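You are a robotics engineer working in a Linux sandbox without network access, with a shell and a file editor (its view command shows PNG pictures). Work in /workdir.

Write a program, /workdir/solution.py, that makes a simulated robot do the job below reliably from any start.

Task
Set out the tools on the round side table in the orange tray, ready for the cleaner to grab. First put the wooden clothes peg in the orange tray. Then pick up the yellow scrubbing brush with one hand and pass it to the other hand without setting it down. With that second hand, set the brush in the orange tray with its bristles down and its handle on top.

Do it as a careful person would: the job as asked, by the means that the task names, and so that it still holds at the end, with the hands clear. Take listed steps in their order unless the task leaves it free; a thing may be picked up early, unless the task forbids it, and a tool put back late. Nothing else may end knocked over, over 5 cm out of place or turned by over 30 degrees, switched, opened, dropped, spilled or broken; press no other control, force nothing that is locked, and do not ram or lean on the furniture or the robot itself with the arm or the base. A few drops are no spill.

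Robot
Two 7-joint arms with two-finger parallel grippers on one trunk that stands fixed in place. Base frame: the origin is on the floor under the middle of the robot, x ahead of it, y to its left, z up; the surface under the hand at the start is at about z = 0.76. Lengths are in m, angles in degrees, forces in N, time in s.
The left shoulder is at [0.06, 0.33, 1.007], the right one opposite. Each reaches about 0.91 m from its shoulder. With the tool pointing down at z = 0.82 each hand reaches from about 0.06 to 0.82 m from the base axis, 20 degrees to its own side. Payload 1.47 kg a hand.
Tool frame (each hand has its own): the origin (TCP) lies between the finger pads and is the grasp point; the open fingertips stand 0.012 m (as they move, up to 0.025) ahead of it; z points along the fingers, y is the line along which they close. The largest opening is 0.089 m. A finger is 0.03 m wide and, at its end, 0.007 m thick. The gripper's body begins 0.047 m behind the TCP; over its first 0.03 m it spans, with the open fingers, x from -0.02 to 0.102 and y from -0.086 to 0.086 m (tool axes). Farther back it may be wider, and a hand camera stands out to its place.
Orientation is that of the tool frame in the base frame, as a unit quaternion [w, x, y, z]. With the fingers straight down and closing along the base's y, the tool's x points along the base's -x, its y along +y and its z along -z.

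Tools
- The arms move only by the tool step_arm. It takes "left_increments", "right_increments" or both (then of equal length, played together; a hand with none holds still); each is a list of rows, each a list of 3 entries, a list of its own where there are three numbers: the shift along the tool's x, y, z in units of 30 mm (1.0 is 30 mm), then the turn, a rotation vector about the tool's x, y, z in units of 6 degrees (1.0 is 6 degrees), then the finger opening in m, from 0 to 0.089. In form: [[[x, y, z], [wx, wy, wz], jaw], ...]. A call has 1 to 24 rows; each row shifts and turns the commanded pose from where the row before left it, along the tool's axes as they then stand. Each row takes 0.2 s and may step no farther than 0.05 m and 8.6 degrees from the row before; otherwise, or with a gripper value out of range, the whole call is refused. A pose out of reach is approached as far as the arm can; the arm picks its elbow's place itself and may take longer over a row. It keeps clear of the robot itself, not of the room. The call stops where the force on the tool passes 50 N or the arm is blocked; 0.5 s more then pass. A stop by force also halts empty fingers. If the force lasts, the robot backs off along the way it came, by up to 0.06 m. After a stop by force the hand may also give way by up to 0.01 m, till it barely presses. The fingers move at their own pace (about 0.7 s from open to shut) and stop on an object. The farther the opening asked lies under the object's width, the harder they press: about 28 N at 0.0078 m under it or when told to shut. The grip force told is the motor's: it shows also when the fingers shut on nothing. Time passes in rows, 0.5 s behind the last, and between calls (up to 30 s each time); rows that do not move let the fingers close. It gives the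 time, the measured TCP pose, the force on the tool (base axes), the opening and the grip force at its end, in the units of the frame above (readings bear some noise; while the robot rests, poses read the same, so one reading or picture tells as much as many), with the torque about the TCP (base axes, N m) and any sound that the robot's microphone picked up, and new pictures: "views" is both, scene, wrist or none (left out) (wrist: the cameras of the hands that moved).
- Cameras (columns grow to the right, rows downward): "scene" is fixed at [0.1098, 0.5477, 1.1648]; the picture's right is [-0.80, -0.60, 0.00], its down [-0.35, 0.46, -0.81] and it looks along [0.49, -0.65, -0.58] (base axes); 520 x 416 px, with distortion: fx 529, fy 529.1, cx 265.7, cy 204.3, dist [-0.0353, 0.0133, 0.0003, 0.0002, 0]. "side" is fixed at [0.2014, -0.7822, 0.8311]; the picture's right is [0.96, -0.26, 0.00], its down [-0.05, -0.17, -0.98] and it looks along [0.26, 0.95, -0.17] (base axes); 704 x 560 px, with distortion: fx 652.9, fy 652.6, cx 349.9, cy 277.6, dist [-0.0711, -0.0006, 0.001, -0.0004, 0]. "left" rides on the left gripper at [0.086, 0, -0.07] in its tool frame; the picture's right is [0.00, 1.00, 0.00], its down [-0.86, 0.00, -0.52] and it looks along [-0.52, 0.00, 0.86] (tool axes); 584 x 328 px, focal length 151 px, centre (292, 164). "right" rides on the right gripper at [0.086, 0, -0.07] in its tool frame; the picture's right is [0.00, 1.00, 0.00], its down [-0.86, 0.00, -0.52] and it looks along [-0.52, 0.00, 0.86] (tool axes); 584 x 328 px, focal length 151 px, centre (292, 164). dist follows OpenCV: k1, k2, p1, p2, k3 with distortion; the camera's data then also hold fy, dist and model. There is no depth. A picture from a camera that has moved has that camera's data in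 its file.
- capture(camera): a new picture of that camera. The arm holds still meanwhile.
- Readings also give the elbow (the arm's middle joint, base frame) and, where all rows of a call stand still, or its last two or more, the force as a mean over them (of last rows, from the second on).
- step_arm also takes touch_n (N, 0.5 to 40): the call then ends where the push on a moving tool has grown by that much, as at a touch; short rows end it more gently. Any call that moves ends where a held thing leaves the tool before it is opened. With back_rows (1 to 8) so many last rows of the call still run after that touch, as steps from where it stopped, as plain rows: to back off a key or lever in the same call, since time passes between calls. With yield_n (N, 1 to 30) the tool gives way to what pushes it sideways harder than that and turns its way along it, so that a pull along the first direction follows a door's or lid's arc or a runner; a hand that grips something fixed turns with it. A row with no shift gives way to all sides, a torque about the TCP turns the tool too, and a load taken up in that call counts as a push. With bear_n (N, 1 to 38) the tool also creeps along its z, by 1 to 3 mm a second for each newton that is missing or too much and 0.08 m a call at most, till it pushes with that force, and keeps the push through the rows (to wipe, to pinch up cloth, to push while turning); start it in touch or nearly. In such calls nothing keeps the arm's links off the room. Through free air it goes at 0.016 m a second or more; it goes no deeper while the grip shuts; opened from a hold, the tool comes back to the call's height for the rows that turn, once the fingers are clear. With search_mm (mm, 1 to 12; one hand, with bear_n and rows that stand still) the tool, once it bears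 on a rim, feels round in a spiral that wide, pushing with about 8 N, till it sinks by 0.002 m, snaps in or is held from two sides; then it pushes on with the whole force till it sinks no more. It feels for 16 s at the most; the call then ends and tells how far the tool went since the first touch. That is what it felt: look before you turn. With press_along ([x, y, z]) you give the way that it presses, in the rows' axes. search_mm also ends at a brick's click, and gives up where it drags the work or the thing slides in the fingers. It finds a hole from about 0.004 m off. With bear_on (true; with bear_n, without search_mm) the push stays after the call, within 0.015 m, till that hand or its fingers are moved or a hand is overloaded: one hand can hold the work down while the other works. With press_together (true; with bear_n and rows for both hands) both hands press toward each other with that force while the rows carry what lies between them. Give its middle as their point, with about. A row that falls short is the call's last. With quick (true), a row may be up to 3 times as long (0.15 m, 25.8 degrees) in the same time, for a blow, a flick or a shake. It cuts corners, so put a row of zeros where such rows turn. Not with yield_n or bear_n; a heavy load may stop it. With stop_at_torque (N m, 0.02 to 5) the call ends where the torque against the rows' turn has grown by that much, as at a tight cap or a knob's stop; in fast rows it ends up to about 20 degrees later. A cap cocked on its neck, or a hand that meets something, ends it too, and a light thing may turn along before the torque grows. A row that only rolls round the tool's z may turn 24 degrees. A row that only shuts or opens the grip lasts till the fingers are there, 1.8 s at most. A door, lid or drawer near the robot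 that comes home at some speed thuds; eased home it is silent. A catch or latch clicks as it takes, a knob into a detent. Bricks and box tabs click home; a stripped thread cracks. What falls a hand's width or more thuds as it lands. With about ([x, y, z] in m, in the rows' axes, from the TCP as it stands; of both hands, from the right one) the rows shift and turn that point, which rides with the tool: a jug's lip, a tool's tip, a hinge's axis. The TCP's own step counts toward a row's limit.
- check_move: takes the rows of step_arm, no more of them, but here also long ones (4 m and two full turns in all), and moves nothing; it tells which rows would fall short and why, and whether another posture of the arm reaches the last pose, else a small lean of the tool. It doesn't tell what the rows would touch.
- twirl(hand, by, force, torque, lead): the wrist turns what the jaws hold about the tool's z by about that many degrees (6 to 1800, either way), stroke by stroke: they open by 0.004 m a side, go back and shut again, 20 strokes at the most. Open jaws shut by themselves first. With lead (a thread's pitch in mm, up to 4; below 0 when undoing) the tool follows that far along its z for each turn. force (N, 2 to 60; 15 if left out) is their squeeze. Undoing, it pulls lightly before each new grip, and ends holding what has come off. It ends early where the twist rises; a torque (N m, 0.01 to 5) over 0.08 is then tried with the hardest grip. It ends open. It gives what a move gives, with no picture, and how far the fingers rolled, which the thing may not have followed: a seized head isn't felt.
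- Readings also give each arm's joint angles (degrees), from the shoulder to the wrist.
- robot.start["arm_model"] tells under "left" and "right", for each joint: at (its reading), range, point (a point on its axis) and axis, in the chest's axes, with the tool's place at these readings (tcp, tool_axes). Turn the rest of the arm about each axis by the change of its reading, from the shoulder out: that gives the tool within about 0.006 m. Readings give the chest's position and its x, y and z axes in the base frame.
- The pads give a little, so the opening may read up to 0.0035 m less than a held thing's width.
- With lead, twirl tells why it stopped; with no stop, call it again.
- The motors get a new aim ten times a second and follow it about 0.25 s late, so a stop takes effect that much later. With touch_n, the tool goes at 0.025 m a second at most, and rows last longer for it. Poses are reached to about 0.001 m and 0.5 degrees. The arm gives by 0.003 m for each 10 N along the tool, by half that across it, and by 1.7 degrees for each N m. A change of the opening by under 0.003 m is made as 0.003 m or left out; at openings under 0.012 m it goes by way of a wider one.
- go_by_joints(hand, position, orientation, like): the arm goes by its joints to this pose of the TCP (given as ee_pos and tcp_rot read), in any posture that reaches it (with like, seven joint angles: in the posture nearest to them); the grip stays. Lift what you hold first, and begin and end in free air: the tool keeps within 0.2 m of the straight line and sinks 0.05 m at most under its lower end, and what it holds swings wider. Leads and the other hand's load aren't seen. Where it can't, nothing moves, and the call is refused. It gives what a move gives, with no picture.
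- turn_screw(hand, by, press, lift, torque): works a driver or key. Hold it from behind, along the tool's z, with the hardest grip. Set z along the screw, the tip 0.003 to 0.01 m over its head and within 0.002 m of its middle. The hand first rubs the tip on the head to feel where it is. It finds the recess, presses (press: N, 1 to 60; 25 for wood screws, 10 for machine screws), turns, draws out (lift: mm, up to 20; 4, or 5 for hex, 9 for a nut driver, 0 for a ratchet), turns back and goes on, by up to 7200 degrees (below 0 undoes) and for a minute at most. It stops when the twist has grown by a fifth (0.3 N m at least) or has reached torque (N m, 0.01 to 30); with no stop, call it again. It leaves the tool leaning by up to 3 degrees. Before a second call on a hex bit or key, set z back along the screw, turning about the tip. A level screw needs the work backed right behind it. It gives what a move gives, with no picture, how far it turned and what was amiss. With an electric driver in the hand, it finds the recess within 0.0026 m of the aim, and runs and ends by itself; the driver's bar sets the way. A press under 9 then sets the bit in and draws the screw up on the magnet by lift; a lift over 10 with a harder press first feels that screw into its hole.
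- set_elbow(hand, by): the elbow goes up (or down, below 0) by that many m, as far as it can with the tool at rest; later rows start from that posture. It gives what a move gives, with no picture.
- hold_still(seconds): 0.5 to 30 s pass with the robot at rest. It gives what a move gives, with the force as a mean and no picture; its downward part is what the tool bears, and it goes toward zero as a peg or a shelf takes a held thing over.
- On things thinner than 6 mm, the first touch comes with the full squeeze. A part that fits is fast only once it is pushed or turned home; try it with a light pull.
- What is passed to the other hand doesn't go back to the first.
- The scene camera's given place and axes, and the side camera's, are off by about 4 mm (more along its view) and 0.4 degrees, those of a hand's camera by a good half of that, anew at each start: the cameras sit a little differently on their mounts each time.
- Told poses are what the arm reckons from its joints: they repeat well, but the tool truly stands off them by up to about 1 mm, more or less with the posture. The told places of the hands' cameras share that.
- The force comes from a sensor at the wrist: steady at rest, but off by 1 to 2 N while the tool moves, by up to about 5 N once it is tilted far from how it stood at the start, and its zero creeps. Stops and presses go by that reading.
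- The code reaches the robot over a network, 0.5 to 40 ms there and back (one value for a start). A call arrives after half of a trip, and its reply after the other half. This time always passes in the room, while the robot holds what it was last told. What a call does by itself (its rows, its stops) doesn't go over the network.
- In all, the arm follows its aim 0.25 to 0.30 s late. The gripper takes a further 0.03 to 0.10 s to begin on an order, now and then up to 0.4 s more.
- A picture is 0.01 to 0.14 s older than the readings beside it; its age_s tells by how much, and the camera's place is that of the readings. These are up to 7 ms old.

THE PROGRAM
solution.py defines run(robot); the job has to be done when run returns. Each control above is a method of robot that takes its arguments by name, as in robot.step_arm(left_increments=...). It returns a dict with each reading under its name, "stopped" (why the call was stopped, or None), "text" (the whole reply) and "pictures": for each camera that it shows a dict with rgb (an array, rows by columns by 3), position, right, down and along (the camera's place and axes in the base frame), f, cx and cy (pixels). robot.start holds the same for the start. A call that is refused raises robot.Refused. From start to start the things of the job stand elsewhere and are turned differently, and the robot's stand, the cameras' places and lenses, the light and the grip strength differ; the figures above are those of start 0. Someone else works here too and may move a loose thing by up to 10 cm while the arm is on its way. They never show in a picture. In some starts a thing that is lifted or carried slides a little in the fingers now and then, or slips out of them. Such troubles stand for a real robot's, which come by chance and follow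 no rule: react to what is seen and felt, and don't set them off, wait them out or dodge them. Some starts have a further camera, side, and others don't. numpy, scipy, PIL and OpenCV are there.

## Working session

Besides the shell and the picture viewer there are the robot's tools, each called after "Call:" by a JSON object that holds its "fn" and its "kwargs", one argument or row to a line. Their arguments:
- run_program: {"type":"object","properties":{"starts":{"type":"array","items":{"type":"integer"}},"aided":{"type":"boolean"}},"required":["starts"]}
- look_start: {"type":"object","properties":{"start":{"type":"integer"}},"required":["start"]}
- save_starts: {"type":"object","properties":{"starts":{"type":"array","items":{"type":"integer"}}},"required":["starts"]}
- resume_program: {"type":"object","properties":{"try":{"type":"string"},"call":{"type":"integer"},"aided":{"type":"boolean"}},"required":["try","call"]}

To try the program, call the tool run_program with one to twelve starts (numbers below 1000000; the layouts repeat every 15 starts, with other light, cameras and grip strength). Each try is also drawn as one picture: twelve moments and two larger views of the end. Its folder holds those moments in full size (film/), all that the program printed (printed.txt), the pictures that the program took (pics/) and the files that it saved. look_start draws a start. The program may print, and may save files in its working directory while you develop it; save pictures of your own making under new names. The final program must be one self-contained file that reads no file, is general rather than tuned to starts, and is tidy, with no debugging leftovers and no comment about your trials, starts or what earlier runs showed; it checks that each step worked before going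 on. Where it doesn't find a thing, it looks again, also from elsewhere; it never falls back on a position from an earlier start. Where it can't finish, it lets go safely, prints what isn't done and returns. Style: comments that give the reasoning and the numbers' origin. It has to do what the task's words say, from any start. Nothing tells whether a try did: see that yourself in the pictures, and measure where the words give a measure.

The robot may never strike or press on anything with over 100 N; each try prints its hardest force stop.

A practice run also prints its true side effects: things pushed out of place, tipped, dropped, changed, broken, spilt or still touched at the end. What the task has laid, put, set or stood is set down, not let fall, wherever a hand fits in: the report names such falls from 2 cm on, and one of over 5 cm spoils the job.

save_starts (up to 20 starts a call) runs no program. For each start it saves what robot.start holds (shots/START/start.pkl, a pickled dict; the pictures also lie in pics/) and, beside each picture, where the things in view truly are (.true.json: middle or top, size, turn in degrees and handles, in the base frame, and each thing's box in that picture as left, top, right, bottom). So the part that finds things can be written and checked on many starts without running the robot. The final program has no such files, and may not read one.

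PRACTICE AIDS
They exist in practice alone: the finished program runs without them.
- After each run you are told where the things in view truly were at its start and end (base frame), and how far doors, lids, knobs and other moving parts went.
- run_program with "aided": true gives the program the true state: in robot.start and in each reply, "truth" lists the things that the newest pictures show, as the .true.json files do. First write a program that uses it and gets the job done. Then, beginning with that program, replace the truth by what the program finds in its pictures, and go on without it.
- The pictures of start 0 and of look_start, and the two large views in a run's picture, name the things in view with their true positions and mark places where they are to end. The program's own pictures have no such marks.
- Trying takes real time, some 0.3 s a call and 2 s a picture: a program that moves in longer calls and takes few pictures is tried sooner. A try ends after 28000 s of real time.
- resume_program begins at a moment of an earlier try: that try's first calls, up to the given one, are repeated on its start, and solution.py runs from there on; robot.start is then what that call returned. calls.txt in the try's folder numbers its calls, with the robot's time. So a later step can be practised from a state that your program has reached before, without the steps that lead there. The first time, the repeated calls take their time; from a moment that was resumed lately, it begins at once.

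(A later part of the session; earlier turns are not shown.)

Call:
{"fn": "run_program", "kwargs": {
  "starts": [210,211,212,213,214,215,216,217]
}}

```text
start 210: the program ran to its end; ended at 129 s after 109 calls; force stops 0; side effects: none; picture: runs/024_start210/film.png
truly, at the start (base frame, m): clothes peg middle [0.372, -0.044, 0.526], turned -107.0 degrees; orange tray top [0.59, 0.103, 0.524], turned -57.0 degrees; scrubbing brush middle [0.519, -0.139, 0.563], turned 158.0 degrees; spray head middle [0.695, 0.06, 0.621], turned 62.0 degrees; clear spray bottle trigger middle [0.686, 0.044, 0.675], turned to -0.0 degrees (shut 0.0, open 20.0); spray bottle middle [0.699, 0.067, 0.596], turned 62.0 degrees; plastic tray middle [0.59, 0.103, 0.543], turned -57.0 degrees; round side table middle [0.602, -0.028, 0.261], turned -45.0 degrees
truly, at the end (base frame, m): clothes peg middle [0.599, 0.176, 0.529], turned -88.0 degrees; orange tray top [0.59, 0.103, 0.524], turned -57.0 degrees; scrubbing brush middle [0.565, 0.092, 0.566], turned -56.0 degrees; spray head middle [0.695, 0.06, 0.621], turned 62.0 degrees; clear spray bottle trigger middle [0.686, 0.044, 0.675], turned to -0.0 degrees (shut 0.0, open 20.0); plastic tray middle [0.59, 0.103, 0.543], turned -57.0 degrees; spray bottle middle [0.699, 0.067, 0.596], turned 62.0 degrees
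truly, parts that move: clear spray bottle trigger turns from 0 (shut) to 20 (open) degrees: -0 at the start, -0 to -0 on the way, -0 at the end; floor bin lid turns from 0 (shut) to 98 (open) degrees: -0 at the start, -0 to -0 on the way, -0 at the end
Done.

start 211: the program ran to its end; ended at 131 s after 115 calls; force stops 0; side effects: none; picture: runs/024_start211/film.png
truly, at the start (base frame, m): clothes peg middle [0.424, 0.013, 0.526], turned 140.0 degrees; orange tray top [0.658, 0.176, 0.524], turned -57.0 degrees; scrubbing brush middle [0.546, -0.105, 0.563], turned -87.0 degrees; spray head middle [0.763, 0.133, 0.621], turned 62.0 degrees; plastic tray middle [0.658, 0.176, 0.543], turned -57.0 degrees; spray bottle middle [0.767, 0.14, 0.596], turned 62.0 degrees; round side table middle [0.671, 0.045, 0.261], turned -45.0 degrees
truly, at the end (base frame, m): clothes peg middle [0.675, 0.238, 0.529], turned 152.0 degrees; orange tray top [0.658, 0.176, 0.524], turned -57.0 degrees; scrubbing brush middle [0.64, 0.161, 0.566], turned 123.0 degrees; plastic tray middle [0.658, 0.176, 0.543], turned -57.0 degrees; spray head middle [0.763, 0.132, 0.621], turned 62.0 degrees; clear spray bottle trigger middle [0.755, 0.117, 0.675], turned to -0.0 degrees (shut 0.0, open 20.0); spray bottle middle [0.767, 0.14, 0.596], turned 62.0 degrees
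truly, parts that move: clear spray bottle trigger turns from 0 (shut) to 20 (open) degrees: -0 at the start, -0 to -0 on the way, -0 at the end; floor bin lid turns from 0 (shut) to 98 (open) degrees: -0 at the start, -0 to -0 on the way, -0 at the end
Setback: the peg has moved.
Done.

start 212: the program ran to its end; ended at 109 s after 96 calls; force stops 0; side effects: none; picture: runs/024_start212/film.png
truly, at the start (base frame, m): clothes peg middle [0.559, -0.085, 0.526], turned -39.0 degrees; orange tray top [0.626, 0.137, 0.524], turned -57.0 degrees; scrubbing brush middle [0.51, -0.114, 0.563], turned -45.0 degrees; spray head middle [0.731, 0.094, 0.621], turned 62.0 degrees; spray bottle middle [0.735, 0.101, 0.596], turned 62.0 degrees; plastic tray middle [0.626, 0.137, 0.543], turned -57.0 degrees; round side table middle [0.639, 0.006, 0.261], turned -45.0 degrees
truly, at the end (base frame, m): clothes peg middle [0.636, 0.202, 0.529], turned -71.0 degrees; orange tray top [0.626, 0.137, 0.524], turned -57.0 degrees; scrubbing brush middle [0.603, 0.126, 0.566], turned 123.0 degrees; spray head middle [0.731, 0.094, 0.621], turned 62.0 degrees; plastic tray middle [0.626, 0.137, 0.543], turned -57.0 degrees; clear spray bottle trigger middle [0.723, 0.078, 0.675], turned to -0.0 degrees (shut 0.0, open 20.0); spray bottle middle [0.735, 0.101, 0.596], turned 62.0 degrees
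truly, parts that move: floor bin lid turns from 0 (shut) to 98 (open) degrees: -0 at the start, -0 to -0 on the way, -0 at the end; clear spray bottle trigger turns from 0 (shut) to 20 (open) degrees: -0 at the start, -0 to -0 on the way, -0 at the end
Done.

start 213: the program ran to its end; ended at 128 s after 104 calls; force stops 0; side effects: none; picture: runs/024_start213/film.png
truly, at the start (base frame, m): clothes peg middle [0.429, 0.042, 0.526], turned -94.0 degrees; orange tray top [0.589, 0.175, 0.524], turned -57.0 degrees; scrubbing brush middle [0.481, -0.064, 0.563], turned 42.0 degrees; spray head middle [0.694, 0.131, 0.621], turned 62.0 degrees; clear spray bottle trigger middle [0.685, 0.115, 0.675], turned to -0.0 degrees (shut 0.0, open 20.0); plastic tray middle [0.589, 0.175, 0.543], turned -57.0 degrees; spray bottle middle [0.698, 0.139, 0.596], turned 62.0 degrees
truly, at the end (base frame, m): clothes peg middle [0.602, 0.238, 0.529], turned -87.0 degrees; orange tray top [0.589, 0.175, 0.524], turned -57.0 degrees; scrubbing brush middle [0.569, 0.161, 0.566], turned 122.0 degrees; spray head middle [0.694, 0.131, 0.621], turned 62.0 degrees; clear spray bottle trigger middle [0.685, 0.115, 0.675], turned to -0.0 degrees (shut 0.0, open 20.0); plastic tray middle [0.589, 0.175, 0.543], turned -57.0 degrees; spray bottle middle [0.698, 0.139, 0.596], turned 62.0 degrees
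truly, parts that move: clear spray bottle trigger turns from 0 (shut) to 20 (open) degrees: -0 at the start, -0 to -0 on the way, -0 at the end; floor bin lid turns from 0 (shut) to 98 (open) degrees: -0 at the start, -0 to -0 on the way, -0 at the end
Done.

start 214: the program ran to its end; ended at 131 s after 108 calls; force stops 0; side effects: none; picture: runs/024_start214/film.png
truly, at the start (base frame, m): clothes peg middle [0.441, -0.02, 0.526], turned -134.0 degrees; orange tray top [0.597, 0.096, 0.524], turned -57.0 degrees; scrubbing brush middle [0.469, -0.137, 0.563], turned 19.0 degrees; spray head middle [0.702, 0.052, 0.621], turned 62.0 degrees; clear spray bottle trigger middle [0.694, 0.036, 0.675], turned to -0.0 degrees (shut 0.0, open 20.0); spray bottle middle [0.706, 0.059, 0.596], turned 62.0 degrees; plastic tray middle [0.597, 0.096, 0.543], turned -57.0 degrees; round side table middle [0.61, -0.036, 0.261], turned -45.0 degrees
truly, at the end (base frame, m): clothes peg middle [0.611, 0.16, 0.529], turned -117.0 degrees; orange tray top [0.597, 0.096, 0.524], turned -57.0 degrees; scrubbing brush middle [0.567, 0.076, 0.566], turned 122.0 degrees; spray head middle [0.702, 0.052, 0.621], turned 62.0 degrees; plastic tray middle [0.597, 0.096, 0.543], turned -57.0 degrees; clear spray bottle trigger middle [0.694, 0.036, 0.675], turned to -0.0 degrees (shut 0.0, open 20.0); spray bottle middle [0.706, 0.059, 0.596], turned 62.0 degrees
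truly, parts that move: clear spray bottle trigger turns from 0 (shut) to 20 (open) degrees: -0 at the start, -0 to -0 on the way, -0 at the end; floor bin lid turns from 0 (shut) to 98 (open) degrees: -0 at the start, -0 to -0 on the way, -0 at the end
Setback: the brush has moved.
Done.

start 215: the program ran to its end; ended at 128 s after 113 calls; force stops 0; side effects: none; picture: runs/024_start215/film.png
truly, at the start (base frame, m): clothes peg middle [0.466, -0.023, 0.526], turned -44.0 degrees; orange tray top [0.566, 0.128, 0.524], turned -57.0 degrees; scrubbing brush middle [0.368, -0.063, 0.563], turned -53.0 degrees; spray head middle [0.671, 0.084, 0.621], turned 62.0 degrees; clear spray bottle trigger middle [0.662, 0.068, 0.675], turned to -0.0 degrees (shut 0.0, open 20.0); spray bottle middle [0.675, 0.091, 0.596], turned 62.0 degrees; plastic tray middle [0.566, 0.128, 0.543], turned -57.0 degrees; round side table middle [0.578, -0.004, 0.261], turned -45.0 degrees
truly, at the end (base frame, m): clothes peg middle [0.573, 0.192, 0.529], turned -42.0 degrees; orange tray top [0.566, 0.127, 0.524], turned -57.0 degrees; scrubbing brush middle [0.543, 0.115, 0.566], turned 123.0 degrees; spray head middle [0.671, 0.084, 0.621], turned 62.0 degrees; clear spray bottle trigger middle [0.662, 0.068, 0.675], turned to -0.0 degrees (shut 0.0, open 20.0); plastic tray middle [0.566, 0.127, 0.543], turned -57.0 degrees; spray bottle middle [0.675, 0.091, 0.596], turned 62.0 degrees
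truly, parts that move: clear spray bottle trigger turns from 0 (shut) to 20 (open) degrees: -0 at the start, -0 to -0 on the way, -0 at the end; floor bin lid turns from 0 (shut) to 98 (open) degrees: -0 at the start, -0 to -0 on the way, -0 at the end
Setback: the brush has moved.
Done.

start 216: the program ran to its end; ended at 161 s after 123 calls; force stops 0; side effects: none; picture: runs/024_start216/film.png
truly, at the start (base frame, m): clothes peg middle [0.499, -0.087, 0.526], turned -53.0 degrees; orange tray top [0.565, 0.128, 0.524], turned -57.0 degrees; scrubbing brush middle [0.359, -0.029, 0.563], turned 136.0 degrees; spray head middle [0.67, 0.084, 0.621], turned 62.0 degrees; clear spray bottle trigger middle [0.661, 0.069, 0.675], turned to -0.0 degrees (shut 0.0, open 20.0); spray bottle middle [0.674, 0.092, 0.596], turned 62.0 degrees; plastic tray middle [0.565, 0.128, 0.543], turned -57.0 degrees; round side table middle [0.578, -0.003, 0.261], turned -45.0 degrees
truly, at the end (base frame, m): clothes peg middle [0.578, 0.192, 0.529], turned -57.0 degrees; orange tray top [0.565, 0.128, 0.524], turned -57.0 degrees; scrubbing brush middle [0.541, 0.117, 0.566], turned -58.0 degrees; spray head middle [0.67, 0.084, 0.621], turned 62.0 degrees; clear spray bottle trigger middle [0.661, 0.069, 0.675], turned to -0.0 degrees (shut 0.0, open 20.0); plastic tray middle [0.565, 0.128, 0.543], turned -57.0 degrees; spray bottle middle [0.674, 0.092, 0.596], turned 62.0 degrees
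truly, parts that move: clear spray bottle trigger turns from 0 (shut) to 20 (open) degrees: -0 at the start, -0 to -0 on the way, -0 at the end; floor bin lid turns from 0 (shut) to 98 (open) degrees: -0 at the start, -0 to -0 on the way, -0 at the end
Setback: the peg has moved.
Done.

start 217: the program ran to its end; ended at 122 s after 100 calls; force stops 0; side effects: none; picture: runs/024_start217/film.png
truly, at the start (base frame, m): clothes peg middle [0.435, -0.026, 0.526], turned -128.0 degrees; orange tray top [0.635, 0.129, 0.524], turned -57.0 degrees; scrubbing brush middle [0.557, -0.115, 0.563], turned 126.0 degrees; clear spray bottle trigger middle [0.731, 0.069, 0.675], turned to -0.0 degrees (shut 0.0, open 20.0); spray head middle [0.74, 0.085, 0.621], turned 62.0 degrees; spray bottle middle [0.744, 0.093, 0.596], turned 62.0 degrees; plastic tray middle [0.635, 0.129, 0.543], turned -57.0 degrees; round side table middle [0.648, -0.003, 0.261], turned -45.0 degrees
truly, at the end (base frame, m): clothes peg middle [0.646, 0.2, 0.529], turned -86.0 degrees; scrubbing brush middle [0.611, 0.118, 0.566], turned -57.0 degrees; spray head middle [0.74, 0.085, 0.621], turned 62.0 degrees; plastic tray middle [0.635, 0.129, 0.543], turned -57.0 degrees; clear spray bottle trigger middle [0.731, 0.069, 0.675], turned to -0.0 degrees (shut 0.0, open 20.0); spray bottle middle [0.744, 0.093, 0.596], turned 62.0 degrees
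truly, parts that move: clear spray bottle trigger turns from 0 (shut) to 20 (open) degrees: -0 at the start, -0 to -0 on the way, -0 at the end; floor bin lid turns from 0 (shut) to 98 (open) degrees: -0 at the start, -0 to -0 on the way, -0 at the end
Done.
```

Call:
{"fn": "run_program", "kwargs": {
  "starts": [218,219,220,221,222,223,224]
}}

```text
start 218: the program ran to its end; ended at 126 s after 109 calls; force stops 0; side effects: none; picture: runs/025_start218/film.png
truly, at the start (base frame, m): clothes peg middle [0.529, 0.0, 0.526], turned -51.0 degrees; orange tray top [0.643, 0.12, 0.524], turned -57.0 degrees; scrubbing brush middle [0.482, -0.05, 0.563], turned -55.0 degrees; spray head middle [0.748, 0.077, 0.621], turned 62.0 degrees; clear spray bottle trigger middle [0.74, 0.061, 0.675], turned to -0.0 degrees (shut 0.0, open 20.0); plastic tray middle [0.643, 0.12, 0.543], turned -57.0 degrees; spray bottle middle [0.752, 0.084, 0.596], turned 62.0 degrees; round side table middle [0.656, -0.011, 0.261], turned -45.0 degrees
truly, at the end (base frame, m): clothes peg middle [0.636, 0.202, 0.529], turned -70.0 degrees; orange tray top [0.643, 0.12, 0.524], turned -57.0 degrees; scrubbing brush middle [0.622, 0.108, 0.566], turned 123.0 degrees; plastic tray middle [0.643, 0.12, 0.543], turned -57.0 degrees; spray head middle [0.748, 0.077, 0.621], turned 62.0 degrees; spray bottle middle [0.752, 0.084, 0.596], turned 62.0 degrees
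truly, parts that move: clear spray bottle trigger turns from 0 (shut) to 20 (open) degrees: -0 at the start, -0 to -0 on the way, -0 at the end; floor bin lid turns from 0 (shut) to 98 (open) degrees: -0 at the start, -0 to -0 on the way, -0 at the end
Setback: the brush has moved.
Done.

start 219: the program ran to its end; ended at 107 s after 97 calls; force stops 0; side effects: none; picture: runs/025_start219/film.png
truly, at the start (base frame, m): clothes peg middle [0.421, -0.013, 0.526], turned 139.0 degrees; orange tray top [0.59, 0.103, 0.524], turned -57.0 degrees; scrubbing brush middle [0.51, -0.13, 0.563], turned -27.0 degrees; spray head middle [0.695, 0.06, 0.621], turned 62.0 degrees; clear spray bottle trigger middle [0.686, 0.044, 0.675], turned to -0.0 degrees (shut 0.0, open 20.0); spray bottle middle [0.699, 0.067, 0.596], turned 62.0 degrees; plastic tray middle [0.59, 0.103, 0.543], turned -57.0 degrees; round side table middle [0.602, -0.028, 0.261], turned -45.0 degrees
truly, at the end (base frame, m): clothes peg middle [0.606, 0.166, 0.529], turned 138.0 degrees; orange tray top [0.59, 0.103, 0.524], turned -57.0 degrees; scrubbing brush middle [0.568, 0.096, 0.566], turned 124.0 degrees; spray head middle [0.695, 0.06, 0.621], turned 62.0 degrees; clear spray bottle trigger middle [0.686, 0.044, 0.675], turned to -0.0 degrees (shut 0.0, open 20.0); plastic tray middle [0.59, 0.103, 0.543], turned -57.0 degrees; spray bottle middle [0.699, 0.067, 0.596], turned 62.0 degrees
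truly, parts that move: clear spray bottle trigger turns from 0 (shut) to 20 (open) degrees: -0 at the start, -0 to -0 on the way, -0 at the end; floor bin lid turns from 0 (shut) to 98 (open) degrees: -0 at the start, -0 to -0 on the way, -0 at the end
Done.

start 220: the program ran to its end; ended at 148 s after 137 calls; force stops 0; side effects: none; picture: runs/025_start220/film.png
truly, at the start (base frame, m): clothes peg middle [0.394, -0.046, 0.526], turned -169.0 degrees; orange tray top [0.594, 0.099, 0.524], turned -57.0 degrees; scrubbing brush middle [0.488, -0.123, 0.563], turned 173.0 degrees; spray head middle [0.699, 0.055, 0.621], turned 62.0 degrees; clear spray bottle trigger middle [0.69, 0.04, 0.675], turned to -0.0 degrees (shut 0.0, open 20.0); plastic tray middle [0.594, 0.099, 0.543], turned -57.0 degrees; spray bottle middle [0.703, 0.063, 0.596], turned 62.0 degrees; round side table middle [0.607, -0.032, 0.261], turned -45.0 degrees
truly, at the end (base frame, m): clothes peg middle [0.607, 0.158, 0.529], turned 138.0 degrees; orange tray top [0.594, 0.099, 0.524], turned -57.0 degrees; scrubbing brush middle [0.569, 0.083, 0.566], turned -58.0 degrees; spray head middle [0.699, 0.055, 0.621], turned 62.0 degrees; clear spray bottle trigger middle [0.69, 0.04, 0.675], turned to -0.0 degrees (shut 0.0, open 20.0); plastic tray middle [0.594, 0.099, 0.543], turned -57.0 degrees; spray bottle middle [0.703, 0.063, 0.596], turned 62.0 degrees
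truly, parts that move: clear spray bottle trigger turns from 0 (shut) to 20 (open) degrees: -0 at the start, -0 to -0 on the way, -0 at the end; floor bin lid turns from 0 (shut) to 98 (open) degrees: -0 at the start, -0 to -0 on the way, -0 at the end
Setback: the right hand stopped on its way.
Setback: the brush slipped out.
Setback: the brush has moved.
Done.

start 221: the program ran to its end; ended at 113 s after 100 calls; force stops 0; side effects: none; picture: runs/025_start221/film.png
truly, at the start (base frame, m): clothes peg middle [0.516, -0.059, 0.526], turned -155.0 degrees; orange tray top [0.664, 0.1, 0.524], turned -57.0 degrees; scrubbing brush middle [0.527, -0.152, 0.563], turned -144.0 degrees; spray head middle [0.769, 0.056, 0.621], turned 62.0 degrees; clear spray bottle trigger middle [0.76, 0.04, 0.675], turned to -0.0 degrees (shut 0.0, open 20.0); plastic tray middle [0.664, 0.1, 0.543], turned -57.0 degrees; spray bottle middle [0.773, 0.063, 0.596], turned 62.0 degrees
truly, at the end (base frame, m): clothes peg middle [0.685, 0.164, 0.529], turned 154.0 degrees; orange tray top [0.664, 0.1, 0.524], turned -57.0 degrees; scrubbing brush middle [0.641, 0.088, 0.566], turned -57.0 degrees; plastic tray middle [0.664, 0.1, 0.543], turned -57.0 degrees; spray head middle [0.769, 0.056, 0.621], turned 62.0 degrees; clear spray bottle trigger middle [0.76, 0.04, 0.675], turned to -0.0 degrees (shut 0.0, open 20.0)
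truly, parts that move: clear spray bottle trigger turns from 0 (shut) to 20 (open) degrees: -0 at the start, -0 to -0 on the way, -0 at the end; floor bin lid turns from 0 (shut) to 98 (open) degrees: -0 at the start, -0 to -0 on the way, -0 at the end
Done.

start 222: the program ran to its end; ended at 136 s after 115 calls; force stops 0; side effects: none; picture: runs/025_start222/film.png
truly, at the start (base frame, m): clothes peg middle [0.382, 0.019, 0.526], turned 103.0 degrees; orange tray top [0.588, 0.176, 0.524], turned -57.0 degrees; scrubbing brush middle [0.479, -0.107, 0.563], turned 65.0 degrees; spray head middle [0.693, 0.132, 0.621], turned 62.0 degrees; clear spray bottle trigger middle [0.685, 0.116, 0.675], turned to -0.0 degrees (shut 0.0, open 20.0); plastic tray middle [0.588, 0.176, 0.543], turned -57.0 degrees; spray bottle middle [0.697, 0.139, 0.596], turned 62.0 degrees; round side table middle [0.601, 0.044, 0.261], turned -45.0 degrees
truly, at the end (base frame, m): clothes peg middle [0.6, 0.236, 0.529], turned 93.0 degrees; orange tray top [0.588, 0.176, 0.524], turned -57.0 degrees; scrubbing brush middle [0.565, 0.164, 0.566], turned -57.0 degrees; spray head middle [0.693, 0.132, 0.621], turned 62.0 degrees; clear spray bottle trigger middle [0.685, 0.116, 0.675], turned to -0.0 degrees (shut 0.0, open 20.0); plastic tray middle [0.588, 0.176, 0.543], turned -57.0 degrees; spray bottle middle [0.697, 0.139, 0.596], turned 62.0 degrees
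truly, parts that move: clear spray bottle trigger turns from 0 (shut) to 20 (open) degrees: -0 at the start, -0 to -0 on the way, -0 at the end; floor bin lid turns from 0 (shut) to 98 (open) degrees: -0 at the start, -0 to -0 on the way, -0 at the end
Setback: the peg has moved.
Done.

start 223: the program ran to its end; ended at 108 s after 97 calls; force stops 0; side effects: none; picture: runs/025_start223/film.png
truly, at the start (base frame, m): clothes peg middle [0.515, -0.01, 0.526], turned 144.0 degrees; orange tray top [0.631, 0.133, 0.524], turned -57.0 degrees; scrubbing brush middle [0.515, -0.118, 0.563], turned -45.0 degrees; spray head middle [0.736, 0.089, 0.621], turned 62.0 degrees; clear spray bottle trigger middle [0.727, 0.074, 0.675], turned to -0.0 degrees (shut 0.0, open 20.0); plastic tray middle [0.631, 0.133, 0.543], turned -57.0 degrees; spray bottle middle [0.74, 0.097, 0.596], turned 62.0 degrees; round side table middle [0.643, 0.002, 0.261], turned -45.0 degrees
truly, at the end (base frame, m): clothes peg middle [0.655, 0.203, 0.529], turned 154.0 degrees; orange tray top [0.631, 0.133, 0.524], turned -57.0 degrees; scrubbing brush middle [0.61, 0.122, 0.566], turned 123.0 degrees; spray head middle [0.736, 0.089, 0.621], turned 62.0 degrees; plastic tray middle [0.631, 0.133, 0.543], turned -57.0 degrees; clear spray bottle trigger middle [0.727, 0.074, 0.675], turned to -0.0 degrees (shut 0.0, open 20.0); spray bottle middle [0.74, 0.097, 0.596], turned 62.0 degrees
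truly, parts that move: clear spray bottle trigger turns from 0 (shut) to 20 (open) degrees: -0 at the start, -0 to -0 on the way, -0 at the end; floor bin lid turns from 0 (shut) to 98 (open) degrees: -0 at the start, -0 to -0 on the way, -0 at the end
Done.

start 224: the program ran to its end; ended at 117 s after 98 calls; force stops 0; side effects: none; picture: runs/025_start224/film.png
truly, at the start (base frame, m): clothes peg middle [0.47, -0.068, 0.526], turned -159.0 degrees; orange tray top [0.629, 0.135, 0.524], turned -57.0 degrees; scrubbing brush middle [0.551, -0.137, 0.563], turned -113.0 degrees; spray head middle [0.734, 0.091, 0.621], turned 62.0 degrees; plastic tray middle [0.629, 0.135, 0.543], turned -57.0 degrees; clear spray bottle trigger middle [0.726, 0.075, 0.675], turned to -0.0 degrees (shut 0.0, open 20.0); spray bottle middle [0.738, 0.098, 0.596], turned 62.0 degrees; round side table middle [0.642, 0.003, 0.261], turned -45.0 degrees
truly, at the end (base frame, m): clothes peg middle [0.637, 0.193, 0.529], turned 139.0 degrees; orange tray top [0.629, 0.135, 0.524], turned -57.0 degrees; scrubbing brush middle [0.6, 0.12, 0.566], turned 121.0 degrees; spray head middle [0.734, 0.091, 0.621], turned 62.0 degrees; plastic tray middle [0.629, 0.135, 0.543], turned -57.0 degrees; clear spray bottle trigger middle [0.726, 0.075, 0.675], turned to -0.0 degrees (shut 0.0, open 20.0); spray bottle middle [0.738, 0.098, 0.596], turned 62.0 degrees
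truly, parts that move: clear spray bottle trigger turns from 0 (shut) to 20 (open) degrees: -0 at the start, -0 to -0 on the way, -0 at the end; floor bin lid turns from 0 (shut) to 98 (open) degrees: -0 at the start, -0 to -0 on the way, -0 at the end
Done.
```

View /workdir/runs/024_start215/film.png

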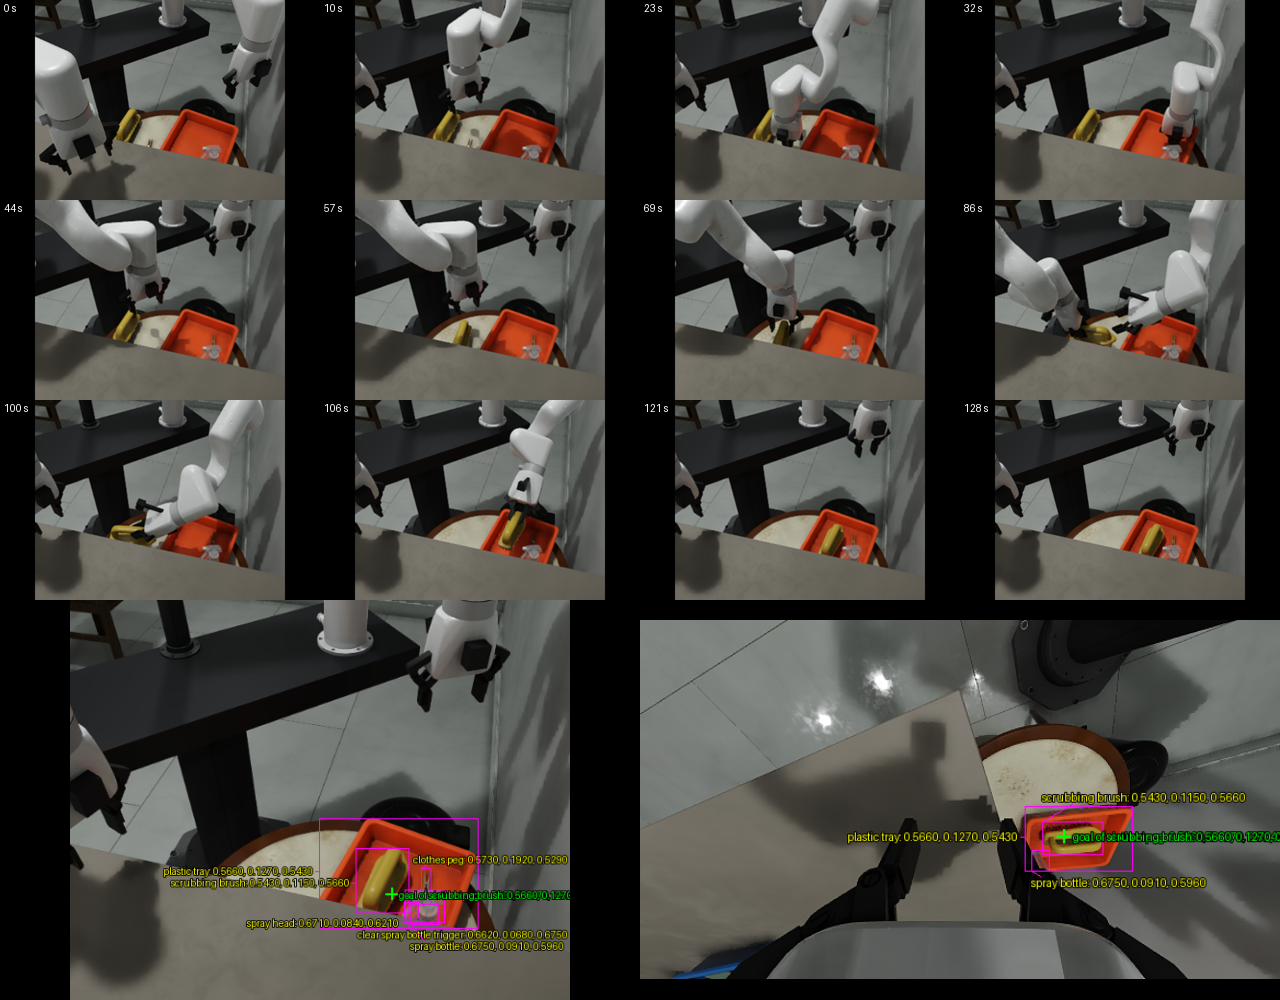

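Call:
{"fn": "run_program", "kwargs": {
  "starts": [1001,2347,5119,7788,12006,33335,48212,90913,123464,250005,600010,999993]
}}

```text
start 1001: the program ran to its end; ended at 125 s after 114 calls; force stops 0; side effects: none; picture: runs/026_start1001/film.png
truly, at the start (base frame, m): clothes peg middle [0.516, -0.059, 0.526], turned -155.0 degrees; orange tray top [0.664, 0.1, 0.524], turned -57.0 degrees; scrubbing brush middle [0.527, -0.152, 0.563], turned -144.0 degrees; spray head middle [0.769, 0.056, 0.621], turned 62.0 degrees; clear spray bottle trigger middle [0.76, 0.04, 0.675], turned to -0.0 degrees (shut 0.0, open 20.0); plastic tray middle [0.664, 0.1, 0.543], turned -57.0 degrees; spray bottle middle [0.773, 0.064, 0.596], turned 62.0 degrees; round side table middle [0.677, -0.032, 0.261], turned -45.0 degrees
truly, at the end (base frame, m): clothes peg middle [0.683, 0.168, 0.529], turned 152.0 degrees; orange tray top [0.664, 0.1, 0.524], turned -57.0 degrees; scrubbing brush middle [0.639, 0.087, 0.566], turned -56.0 degrees; plastic tray middle [0.664, 0.1, 0.543], turned -57.0 degrees; spray head middle [0.769, 0.056, 0.621], turned 62.0 degrees; clear spray bottle trigger middle [0.76, 0.04, 0.675], turned to -0.0 degrees (shut 0.0, open 20.0)
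truly, parts that move: clear spray bottle trigger turns from 0 (shut) to 20 (open) degrees: -0 at the start, -0 to -0 on the way, -0 at the end; floor bin lid turns from 0 (shut) to 98 (open) degrees: -0 at the start, -0 to -0 on the way, -0 at the end
Setback: the left hand met something on its way in.
Done.

start 2347: the program ran to its end; ended at 146 s after 119 calls; force stops 0; side effects: none; picture: runs/026_start2347/film.png
truly, at the start (base frame, m): clothes peg middle [0.435, -0.026, 0.526], turned -128.0 degrees; orange tray top [0.635, 0.129, 0.524], turned -57.0 degrees; scrubbing brush middle [0.557, -0.115, 0.563], turned 126.0 degrees; clear spray bottle trigger middle [0.731, 0.069, 0.675], turned to -0.0 degrees (shut 0.0, open 20.0); spray head middle [0.74, 0.085, 0.621], turned 62.0 degrees; spray bottle middle [0.744, 0.093, 0.596], turned 62.0 degrees; plastic tray middle [0.635, 0.129, 0.543], turned -57.0 degrees; round side table middle [0.648, -0.003, 0.261], turned -45.0 degrees
truly, at the end (base frame, m): clothes peg middle [0.647, 0.193, 0.529], turned -88.0 degrees; orange tray top [0.635, 0.129, 0.524], turned -57.0 degrees; scrubbing brush middle [0.611, 0.116, 0.566], turned -58.0 degrees; spray head middle [0.74, 0.085, 0.621], turned 62.0 degrees; plastic tray middle [0.635, 0.129, 0.543], turned -57.0 degrees; clear spray bottle trigger middle [0.731, 0.069, 0.675], turned to -0.0 degrees (shut 0.0, open 20.0); spray bottle middle [0.744, 0.093, 0.596], turned 62.0 degrees
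truly, parts that move: clear spray bottle trigger turns from 0 (shut) to 20 (open) degrees: -0 at the start, -0 to -0 on the way, -0 at the end; floor bin lid turns from 0 (shut) to 98 (open) degrees: -0 at the start, -0 to -0 on the way, -0 at the end
Setback: the brush has moved.
Done.

start 5119: the program ran to its end; ended at 128 s after 109 calls; force stops 0; side effects: none; picture: runs/026_start5119/film.png
truly, at the start (base frame, m): clothes peg middle [0.441, -0.02, 0.526], turned -134.0 degrees; orange tray top [0.597, 0.096, 0.524], turned -57.0 degrees; scrubbing brush middle [0.469, -0.137, 0.563], turned 19.0 degrees; spray head middle [0.702, 0.052, 0.621], turned 62.0 degrees; clear spray bottle trigger middle [0.694, 0.036, 0.675], turned to -0.0 degrees (shut 0.0, open 20.0); spray bottle middle [0.706, 0.059, 0.596], turned 62.0 degrees; plastic tray middle [0.597, 0.096, 0.543], turned -57.0 degrees; round side table middle [0.61, -0.036, 0.261], turned -45.0 degrees
truly, at the end (base frame, m): clothes peg middle [0.61, 0.164, 0.529], turned -118.0 degrees; orange tray top [0.597, 0.096, 0.524], turned -57.0 degrees; scrubbing brush middle [0.568, 0.079, 0.566], turned 123.0 degrees; spray head middle [0.702, 0.052, 0.621], turned 62.0 degrees; plastic tray middle [0.597, 0.096, 0.543], turned -57.0 degrees; clear spray bottle trigger middle [0.694, 0.036, 0.675], turned to -0.0 degrees (shut 0.0, open 20.0); spray bottle middle [0.706, 0.059, 0.596], turned 62.0 degrees
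truly, parts that move: clear spray bottle trigger turns from 0 (shut) to 20 (open) degrees: -0 at the start, -0 to -0 on the way, -0 at the end; floor bin lid turns from 0 (shut) to 98 (open) degrees: -0 at the start, -0 to -0 on the way, -0 at the end
Setback: the brush has moved.
Done.

start 7788: the program ran to its end; ended at 117 s after 100 calls; force stops 0; side effects: none; picture: runs/026_start7788/film.png
truly, at the start (base frame, m): clothes peg middle [0.429, 0.042, 0.526], turned -94.0 degrees; orange tray top [0.589, 0.175, 0.524], turned -57.0 degrees; scrubbing brush middle [0.481, -0.064, 0.563], turned 42.0 degrees; clear spray bottle trigger middle [0.685, 0.115, 0.675], turned to -0.0 degrees (shut 0.0, open 20.0); spray head middle [0.694, 0.131, 0.621], turned 62.0 degrees; round side table middle [0.602, 0.043, 0.261], turned -45.0 degrees; plastic tray middle [0.589, 0.175, 0.543], turned -57.0 degrees; spray bottle middle [0.698, 0.139, 0.596], turned 62.0 degrees
truly, at the end (base frame, m): clothes peg middle [0.598, 0.237, 0.529], turned -84.0 degrees; orange tray top [0.589, 0.175, 0.524], turned -57.0 degrees; scrubbing brush middle [0.567, 0.161, 0.566], turned 122.0 degrees; spray head middle [0.694, 0.131, 0.621], turned 62.0 degrees; clear spray bottle trigger middle [0.685, 0.115, 0.675], turned to -0.0 degrees (shut 0.0, open 20.0); plastic tray middle [0.589, 0.175, 0.543], turned -57.0 degrees; spray bottle middle [0.698, 0.139, 0.596], turned 62.0 degrees
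truly, parts that move: clear spray bottle trigger turns from 0 (shut) to 20 (open) degrees: -0 at the start, -0 to -0 on the way, -0 at the end; floor bin lid turns from 0 (shut) to 98 (open) degrees: -0 at the start, -0 to -0 on the way, -0 at the end
Done.

start 12006: the program ran to its end; ended at 137 s after 116 calls; force stops 0; side effects: none; picture: runs/026_start12006/film.png
truly, at the start (base frame, m): clothes peg middle [0.499, -0.087, 0.526], turned -53.0 degrees; orange tray top [0.565, 0.128, 0.524], turned -57.0 degrees; scrubbing brush middle [0.359, -0.029, 0.563], turned 136.0 degrees; plastic tray middle [0.565, 0.128, 0.543], turned -57.0 degrees; spray head middle [0.67, 0.084, 0.621], turned 62.0 degrees; clear spray bottle trigger middle [0.661, 0.069, 0.675], turned to -0.0 degrees (shut 0.0, open 20.0); spray bottle middle [0.674, 0.092, 0.596], turned 62.0 degrees; round side table middle [0.578, -0.003, 0.261], turned -45.0 degrees
truly, at the end (base frame, m): clothes peg middle [0.573, 0.195, 0.529], turned -57.0 degrees; orange tray top [0.565, 0.128, 0.524], turned -57.0 degrees; scrubbing brush middle [0.539, 0.12, 0.566], turned -57.0 degrees; spray head middle [0.67, 0.084, 0.621], turned 62.0 degrees; clear spray bottle trigger middle [0.661, 0.069, 0.675], turned to -0.0 degrees (shut 0.0, open 20.0); plastic tray middle [0.565, 0.128, 0.543], turned -57.0 degrees; spray bottle middle [0.674, 0.092, 0.596], turned 62.0 degrees
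truly, parts that move: clear spray bottle trigger turns from 0 (shut) to 20 (open) degrees: -0 at the start, -0 to -0 on the way, -0 at the end; floor bin lid turns from 0 (shut) to 98 (open) degrees: -0 at the start, -0 to -0 on the way, -0 at the end
Setback: the brush has moved.
Done.

start 33335: the program ran to its end; ended at 117 s after 100 calls; force stops 0; side effects: none; picture: runs/026_start33335/film.png
truly, at the start (base frame, m): clothes peg middle [0.466, -0.023, 0.526], turned -44.0 degrees; orange tray top [0.566, 0.128, 0.524], turned -57.0 degrees; scrubbing brush middle [0.368, -0.063, 0.563], turned -53.0 degrees; spray head middle [0.671, 0.084, 0.621], turned 62.0 degrees; clear spray bottle trigger middle [0.662, 0.068, 0.675], turned to -0.0 degrees (shut 0.0, open 20.0); spray bottle middle [0.675, 0.091, 0.596], turned 62.0 degrees; plastic tray middle [0.566, 0.128, 0.543], turned -57.0 degrees; round side table middle [0.578, -0.004, 0.261], turned -45.0 degrees
truly, at the end (base frame, m): clothes peg middle [0.574, 0.193, 0.529], turned -41.0 degrees; orange tray top [0.566, 0.128, 0.524], turned -57.0 degrees; scrubbing brush middle [0.545, 0.113, 0.566], turned 122.0 degrees; spray head middle [0.671, 0.084, 0.621], turned 62.0 degrees; clear spray bottle trigger middle [0.662, 0.068, 0.675], turned to -0.0 degrees (shut 0.0, open 20.0); plastic tray middle [0.566, 0.128, 0.543], turned -57.0 degrees; spray bottle middle [0.675, 0.091, 0.596], turned 62.0 degrees
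truly, parts that move: clear spray bottle trigger turns from 0 (shut) to 20 (open) degrees: -0 at the start, -0 to -0 on the way, -0 at the end; floor bin lid turns from 0 (shut) to 98 (open) degrees: -0 at the start, -0 to -0 on the way, -0 at the end
Done.

start 48212: the program ran to its end; ended at 132 s after 112 calls; force stops 0; side effects: none; picture: runs/026_start48212/film.png
truly, at the start (base frame, m): clothes peg middle [0.559, -0.085, 0.526], turned -39.0 degrees; orange tray top [0.626, 0.137, 0.524], turned -57.0 degrees; scrubbing brush middle [0.51, -0.114, 0.563], turned -45.0 degrees; plastic tray middle [0.626, 0.137, 0.543], turned -57.0 degrees; clear spray bottle trigger middle [0.723, 0.078, 0.675], turned to -0.0 degrees (shut 0.0, open 20.0); spray head middle [0.731, 0.094, 0.621], turned 62.0 degrees; spray bottle middle [0.735, 0.101, 0.596], turned 62.0 degrees
truly, at the end (base frame, m): clothes peg middle [0.636, 0.201, 0.529], turned -41.0 degrees; orange tray top [0.626, 0.137, 0.524], turned -57.0 degrees; scrubbing brush middle [0.604, 0.123, 0.566], turned 123.0 degrees; spray head middle [0.731, 0.094, 0.621], turned 62.0 degrees; plastic tray middle [0.626, 0.137, 0.543], turned -57.0 degrees; clear spray bottle trigger middle [0.723, 0.078, 0.675], turned to -0.0 degrees (shut 0.0, open 20.0); spray bottle middle [0.735, 0.101, 0.596], turned 62.0 degrees
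truly, parts that move: clear spray bottle trigger turns from 0 (shut) to 20 (open) degrees: -0 at the start, -0 to -0 on the way, -0 at the end; floor bin lid turns from 0 (shut) to 98 (open) degrees: -0 at the start, -0 to -0 on the way, -0 at the end
Setback: the brush has moved.
Done.

start 90913: the program ran to its end; ended at 110 s after 97 calls; force stops 0; side effects: none; picture: runs/026_start90913/film.png
truly, at the start (base frame, m): clothes peg middle [0.515, -0.01, 0.526], turned 144.0 degrees; orange tray top [0.631, 0.133, 0.524], turned -57.0 degrees; scrubbing brush middle [0.515, -0.118, 0.563], turned -45.0 degrees; spray head middle [0.736, 0.089, 0.621], turned 62.0 degrees; clear spray bottle trigger middle [0.727, 0.074, 0.675], turned to -0.0 degrees (shut 0.0, open 20.0); plastic tray middle [0.631, 0.133, 0.543], turned -57.0 degrees; spray bottle middle [0.74, 0.097, 0.596], turned 62.0 degrees; round side table middle [0.643, 0.002, 0.261], turned -45.0 degrees
truly, at the end (base frame, m): clothes peg middle [0.652, 0.2, 0.529], turned 154.0 degrees; orange tray top [0.631, 0.133, 0.524], turned -57.0 degrees; scrubbing brush middle [0.608, 0.12, 0.566], turned 123.0 degrees; spray head middle [0.736, 0.089, 0.621], turned 62.0 degrees; plastic tray middle [0.631, 0.133, 0.543], turned -57.0 degrees; clear spray bottle trigger middle [0.727, 0.074, 0.675], turned to -0.0 degrees (shut 0.0, open 20.0); spray bottle middle [0.74, 0.097, 0.596], turned 62.0 degrees
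truly, parts that move: clear spray bottle trigger turns from 0 (shut) to 20 (open) degrees: -0 at the start, -0 to -0 on the way, -0 at the end; floor bin lid turns from 0 (shut) to 98 (open) degrees: -0 at the start, -0 to -0 on the way, -0 at the end
Done.

start 123464: the program ran to its end; ended at 262 s after 1134 calls; force stops 0; side effects: none; picture: runs/026_start123464/film.png
truly, at the start (base frame, m): clothes peg middle [0.47, -0.068, 0.526], turned -159.0 degrees; orange tray top [0.629, 0.135, 0.524], turned -57.0 degrees; scrubbing brush middle [0.551, -0.137, 0.563], turned -113.0 degrees; spray head middle [0.734, 0.091, 0.621], turned 62.0 degrees; clear spray bottle trigger middle [0.726, 0.075, 0.675], turned to -0.0 degrees (shut 0.0, open 20.0); plastic tray middle [0.629, 0.135, 0.543], turned -57.0 degrees; spray bottle middle [0.738, 0.098, 0.596], turned 62.0 degrees; round side table middle [0.642, 0.003, 0.261], turned -45.0 degrees
truly, at the end (base frame, m): clothes peg middle [0.47, -0.068, 0.526], turned -159.0 degrees; orange tray top [0.629, 0.135, 0.524], turned -57.0 degrees; scrubbing brush middle [0.551, -0.137, 0.563], turned -113.0 degrees; spray head middle [0.734, 0.091, 0.621], turned 62.0 degrees; plastic tray middle [0.629, 0.135, 0.543], turned -57.0 degrees; clear spray bottle trigger middle [0.726, 0.075, 0.675], turned to -0.0 degrees (shut 0.0, open 20.0); spray bottle middle [0.738, 0.098, 0.596], turned 62.0 degrees
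truly, parts that move: clear spray bottle trigger turns from 0 (shut) to 20 (open) degrees: -0 at the start, -0 to -0 on the way, -0 at the end
Setback: the left hand finds no clear way.
Setback: the left hand finds no clear way.
Setback: the left hand finds no clear way.
Setback: the left hand finds no clear way.
Setback: the left hand finds no clear way.
Setback: the left hand finds no clear way.
Setback: the left hand finds no clear way.
Setback: the left hand finds no clear way.
Setback: the left hand finds no clear way.
Setback: the left hand finds no clear way.
Setback: the left hand finds no clear way.
Setback: the left hand finds no clear way.
Setback: the left hand finds no clear way.
Setback: the left hand finds no clear way.
Setback: the left hand finds no clear way.
Setback: the left hand finds no clear way.
Setback: the left hand finds no clear way.
Setback: the left hand finds no clear way.
Setback: the left hand finds no clear way.
Setback: the left hand finds no clear way.
Setback: the left hand finds no clear way.
Setback: the left hand finds no clear way.
Setback: the left hand finds no clear way.
Setback: the left hand finds no clear way.
Setback: the left hand finds no clear way.
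Setback: the left hand finds no clear way.
Setback: the left hand finds no clear way.
Setback: the left hand finds no clear way.
Setback: the left hand finds no clear way.
Setback: the left hand finds no clear way.
Not done: the peg isn't in the tray; the brush isn't in the tray; the brush wasn't passed to the other hand.

start 250005: the program ran to its end; ended at 134 s after 116 calls; force stops 0; side effects: none; picture: runs/026_start250005/film.png
truly, at the start (base frame, m): clothes peg middle [0.372, -0.044, 0.526], turned -107.0 degrees; orange tray top [0.59, 0.103, 0.524], turned -57.0 degrees; scrubbing brush middle [0.519, -0.139, 0.563], turned 158.0 degrees; spray head middle [0.695, 0.06, 0.621], turned 62.0 degrees; clear spray bottle trigger middle [0.686, 0.044, 0.675], turned to -0.0 degrees (shut 0.0, open 20.0); spray bottle middle [0.699, 0.067, 0.596], turned 62.0 degrees; plastic tray middle [0.59, 0.103, 0.543], turned -57.0 degrees; round side table middle [0.602, -0.028, 0.261], turned -45.0 degrees
truly, at the end (base frame, m): clothes peg middle [0.617, 0.169, 0.529], turned -104.0 degrees; orange tray top [0.59, 0.103, 0.524], turned -57.0 degrees; scrubbing brush middle [0.569, 0.089, 0.566], turned -56.0 degrees; spray head middle [0.695, 0.06, 0.621], turned 62.0 degrees; clear spray bottle trigger middle [0.686, 0.044, 0.675], turned to -0.0 degrees (shut 0.0, open 20.0); plastic tray middle [0.59, 0.103, 0.543], turned -57.0 degrees; spray bottle middle [0.699, 0.067, 0.596], turned 62.0 degrees
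truly, parts that move: clear spray bottle trigger turns from 0 (shut) to 20 (open) degrees: -0 at the start, -0 to -0 on the way, -0 at the end; floor bin lid turns from 0 (shut) to 98 (open) degrees: -0 at the start, -0 to -0 on the way, -0 at the end
Setback: the brush has moved.
Done.

start 600010: the program ran to its end; ended at 112 s after 99 calls; force stops 0; side effects: none; picture: runs/026_start600010/film.png
truly, at the start (base frame, m): clothes peg middle [0.394, -0.046, 0.526], turned -169.0 degrees; orange tray top [0.594, 0.099, 0.524], turned -57.0 degrees; scrubbing brush middle [0.488, -0.123, 0.563], turned 173.0 degrees; plastic tray middle [0.594, 0.099, 0.543], turned -57.0 degrees; spray head middle [0.699, 0.055, 0.621], turned 62.0 degrees; spray bottle middle [0.703, 0.063, 0.596], turned 62.0 degrees; round side table middle [0.607, -0.033, 0.261], turned -45.0 degrees; floor bin lid middle [0.372, 0.346, 0.331], turned to -0.0 degrees (shut 0.0, open 98.0)
truly, at the end (base frame, m): clothes peg middle [0.609, 0.16, 0.529], turned 141.0 degrees; orange tray top [0.594, 0.099, 0.524], turned -57.0 degrees; scrubbing brush middle [0.573, 0.089, 0.566], turned -56.0 degrees; spray head middle [0.699, 0.055, 0.621], turned 62.0 degrees; clear spray bottle trigger middle [0.69, 0.039, 0.675], turned to -0.0 degrees (shut 0.0, open 20.0); plastic tray middle [0.594, 0.099, 0.543], turned -57.0 degrees; spray bottle middle [0.703, 0.063, 0.596], turned 62.0 degrees
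truly, parts that move: floor bin lid turns from 0 (shut) to 98 (open) degrees: -0 at the start, -0 to -0 on the way, -0 at the end; clear spray bottle trigger turns from 0 (shut) to 20 (open) degrees: -0 at the start, -0 to -0 on the way, -0 at the end
Done.

start 999993: the program ran to its end; ended at 119 s after 100 calls; force stops 0; side effects: none; picture: runs/026_start999993/film.png
truly, at the start (base frame, m): clothes peg middle [0.429, 0.042, 0.526], turned -94.0 degrees; orange tray top [0.589, 0.175, 0.524], turned -57.0 degrees; scrubbing brush middle [0.481, -0.064, 0.563], turned 42.0 degrees; clear spray bottle trigger middle [0.685, 0.115, 0.675], turned to -0.0 degrees (shut 0.0, open 20.0); spray head middle [0.694, 0.131, 0.621], turned 62.0 degrees; spray bottle middle [0.698, 0.139, 0.596], turned 62.0 degrees; round side table middle [0.602, 0.043, 0.261], turned -45.0 degrees; plastic tray middle [0.589, 0.175, 0.543], turned -57.0 degrees
truly, at the end (base frame, m): clothes peg middle [0.6, 0.235, 0.529], turned -85.0 degrees; orange tray top [0.589, 0.175, 0.524], turned -57.0 degrees; scrubbing brush middle [0.567, 0.16, 0.566], turned 122.0 degrees; spray head middle [0.694, 0.131, 0.621], turned 62.0 degrees; clear spray bottle trigger middle [0.685, 0.115, 0.675], turned to -0.0 degrees (shut 0.0, open 20.0); plastic tray middle [0.589, 0.175, 0.543], turned -57.0 degrees; spray bottle middle [0.698, 0.139, 0.596], turned 62.0 degrees
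truly, parts that move: clear spray bottle trigger turns from 0 (shut) to 20 (open) degrees: -0 at the start, -0 to -0 on the way, -0 at the end; floor bin lid turns from 0 (shut) to 98 (open) degrees: -0 at the start, -0 to -0 on the way, -0 at the end
Done.
```

View /workdir/runs/026_start123464/film.png

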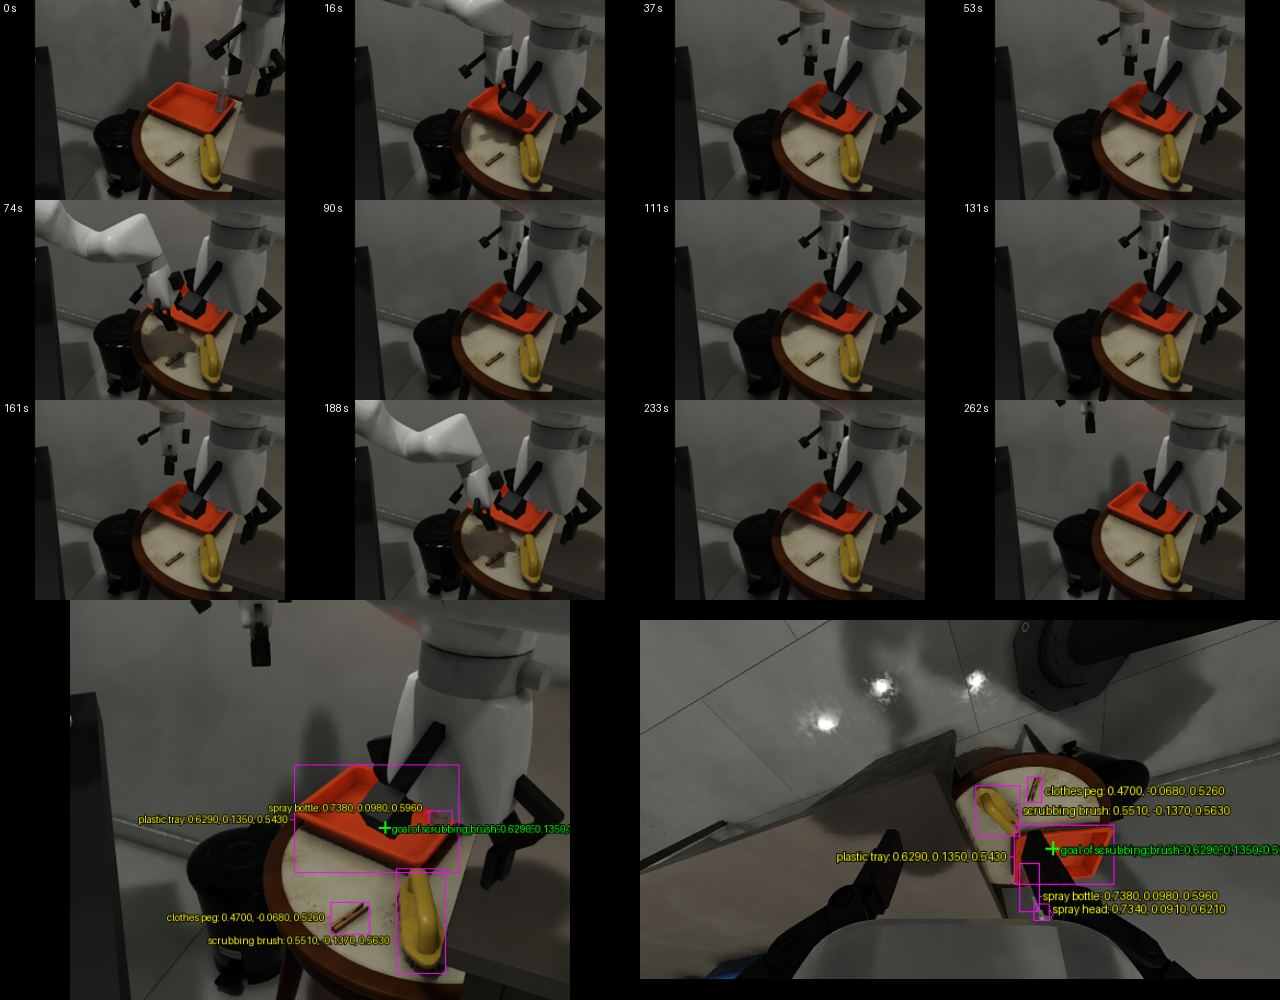

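```bash
cd /workdir && head -24 runs/026_start123464/calls.txt | cut -c1-170; ls runs/026_start123464/pics | head; echo; sed -n 1,200p runs/026_start1001/calls.txt | cut -c1-90 | grep -n "touch" | head -20
```

```text
1 1.8 s step_arm
2 4.0 s step_arm
3 4.0 s capture
4 4.0 s capture
5 5.2 s check_move
6 8.4 s step_arm
7 8.4 s capture
8 8.5 s capture
9 9.2 s check_move
10 9.3 s check_move
11 9.5 s check_move
12 9.7 s check_move
13 9.9 s check_move
14 10.1 s check_move
15 10.2 s check_move
16 10.4 s check_move
17 10.6 s check_move
18 10.8 s check_move
19 10.9 s check_move
20 11.1 s check_move
21 11.3 s check_move
22 11.5 s check_move
23 11.7 s check_move
24 11.9 s check_move
000_left.json
000_left.png
000_right.json
000_right.png
000_scene.json
000_scene.png
000_side.json
000_side.png
003_left.json
003_left.png
```

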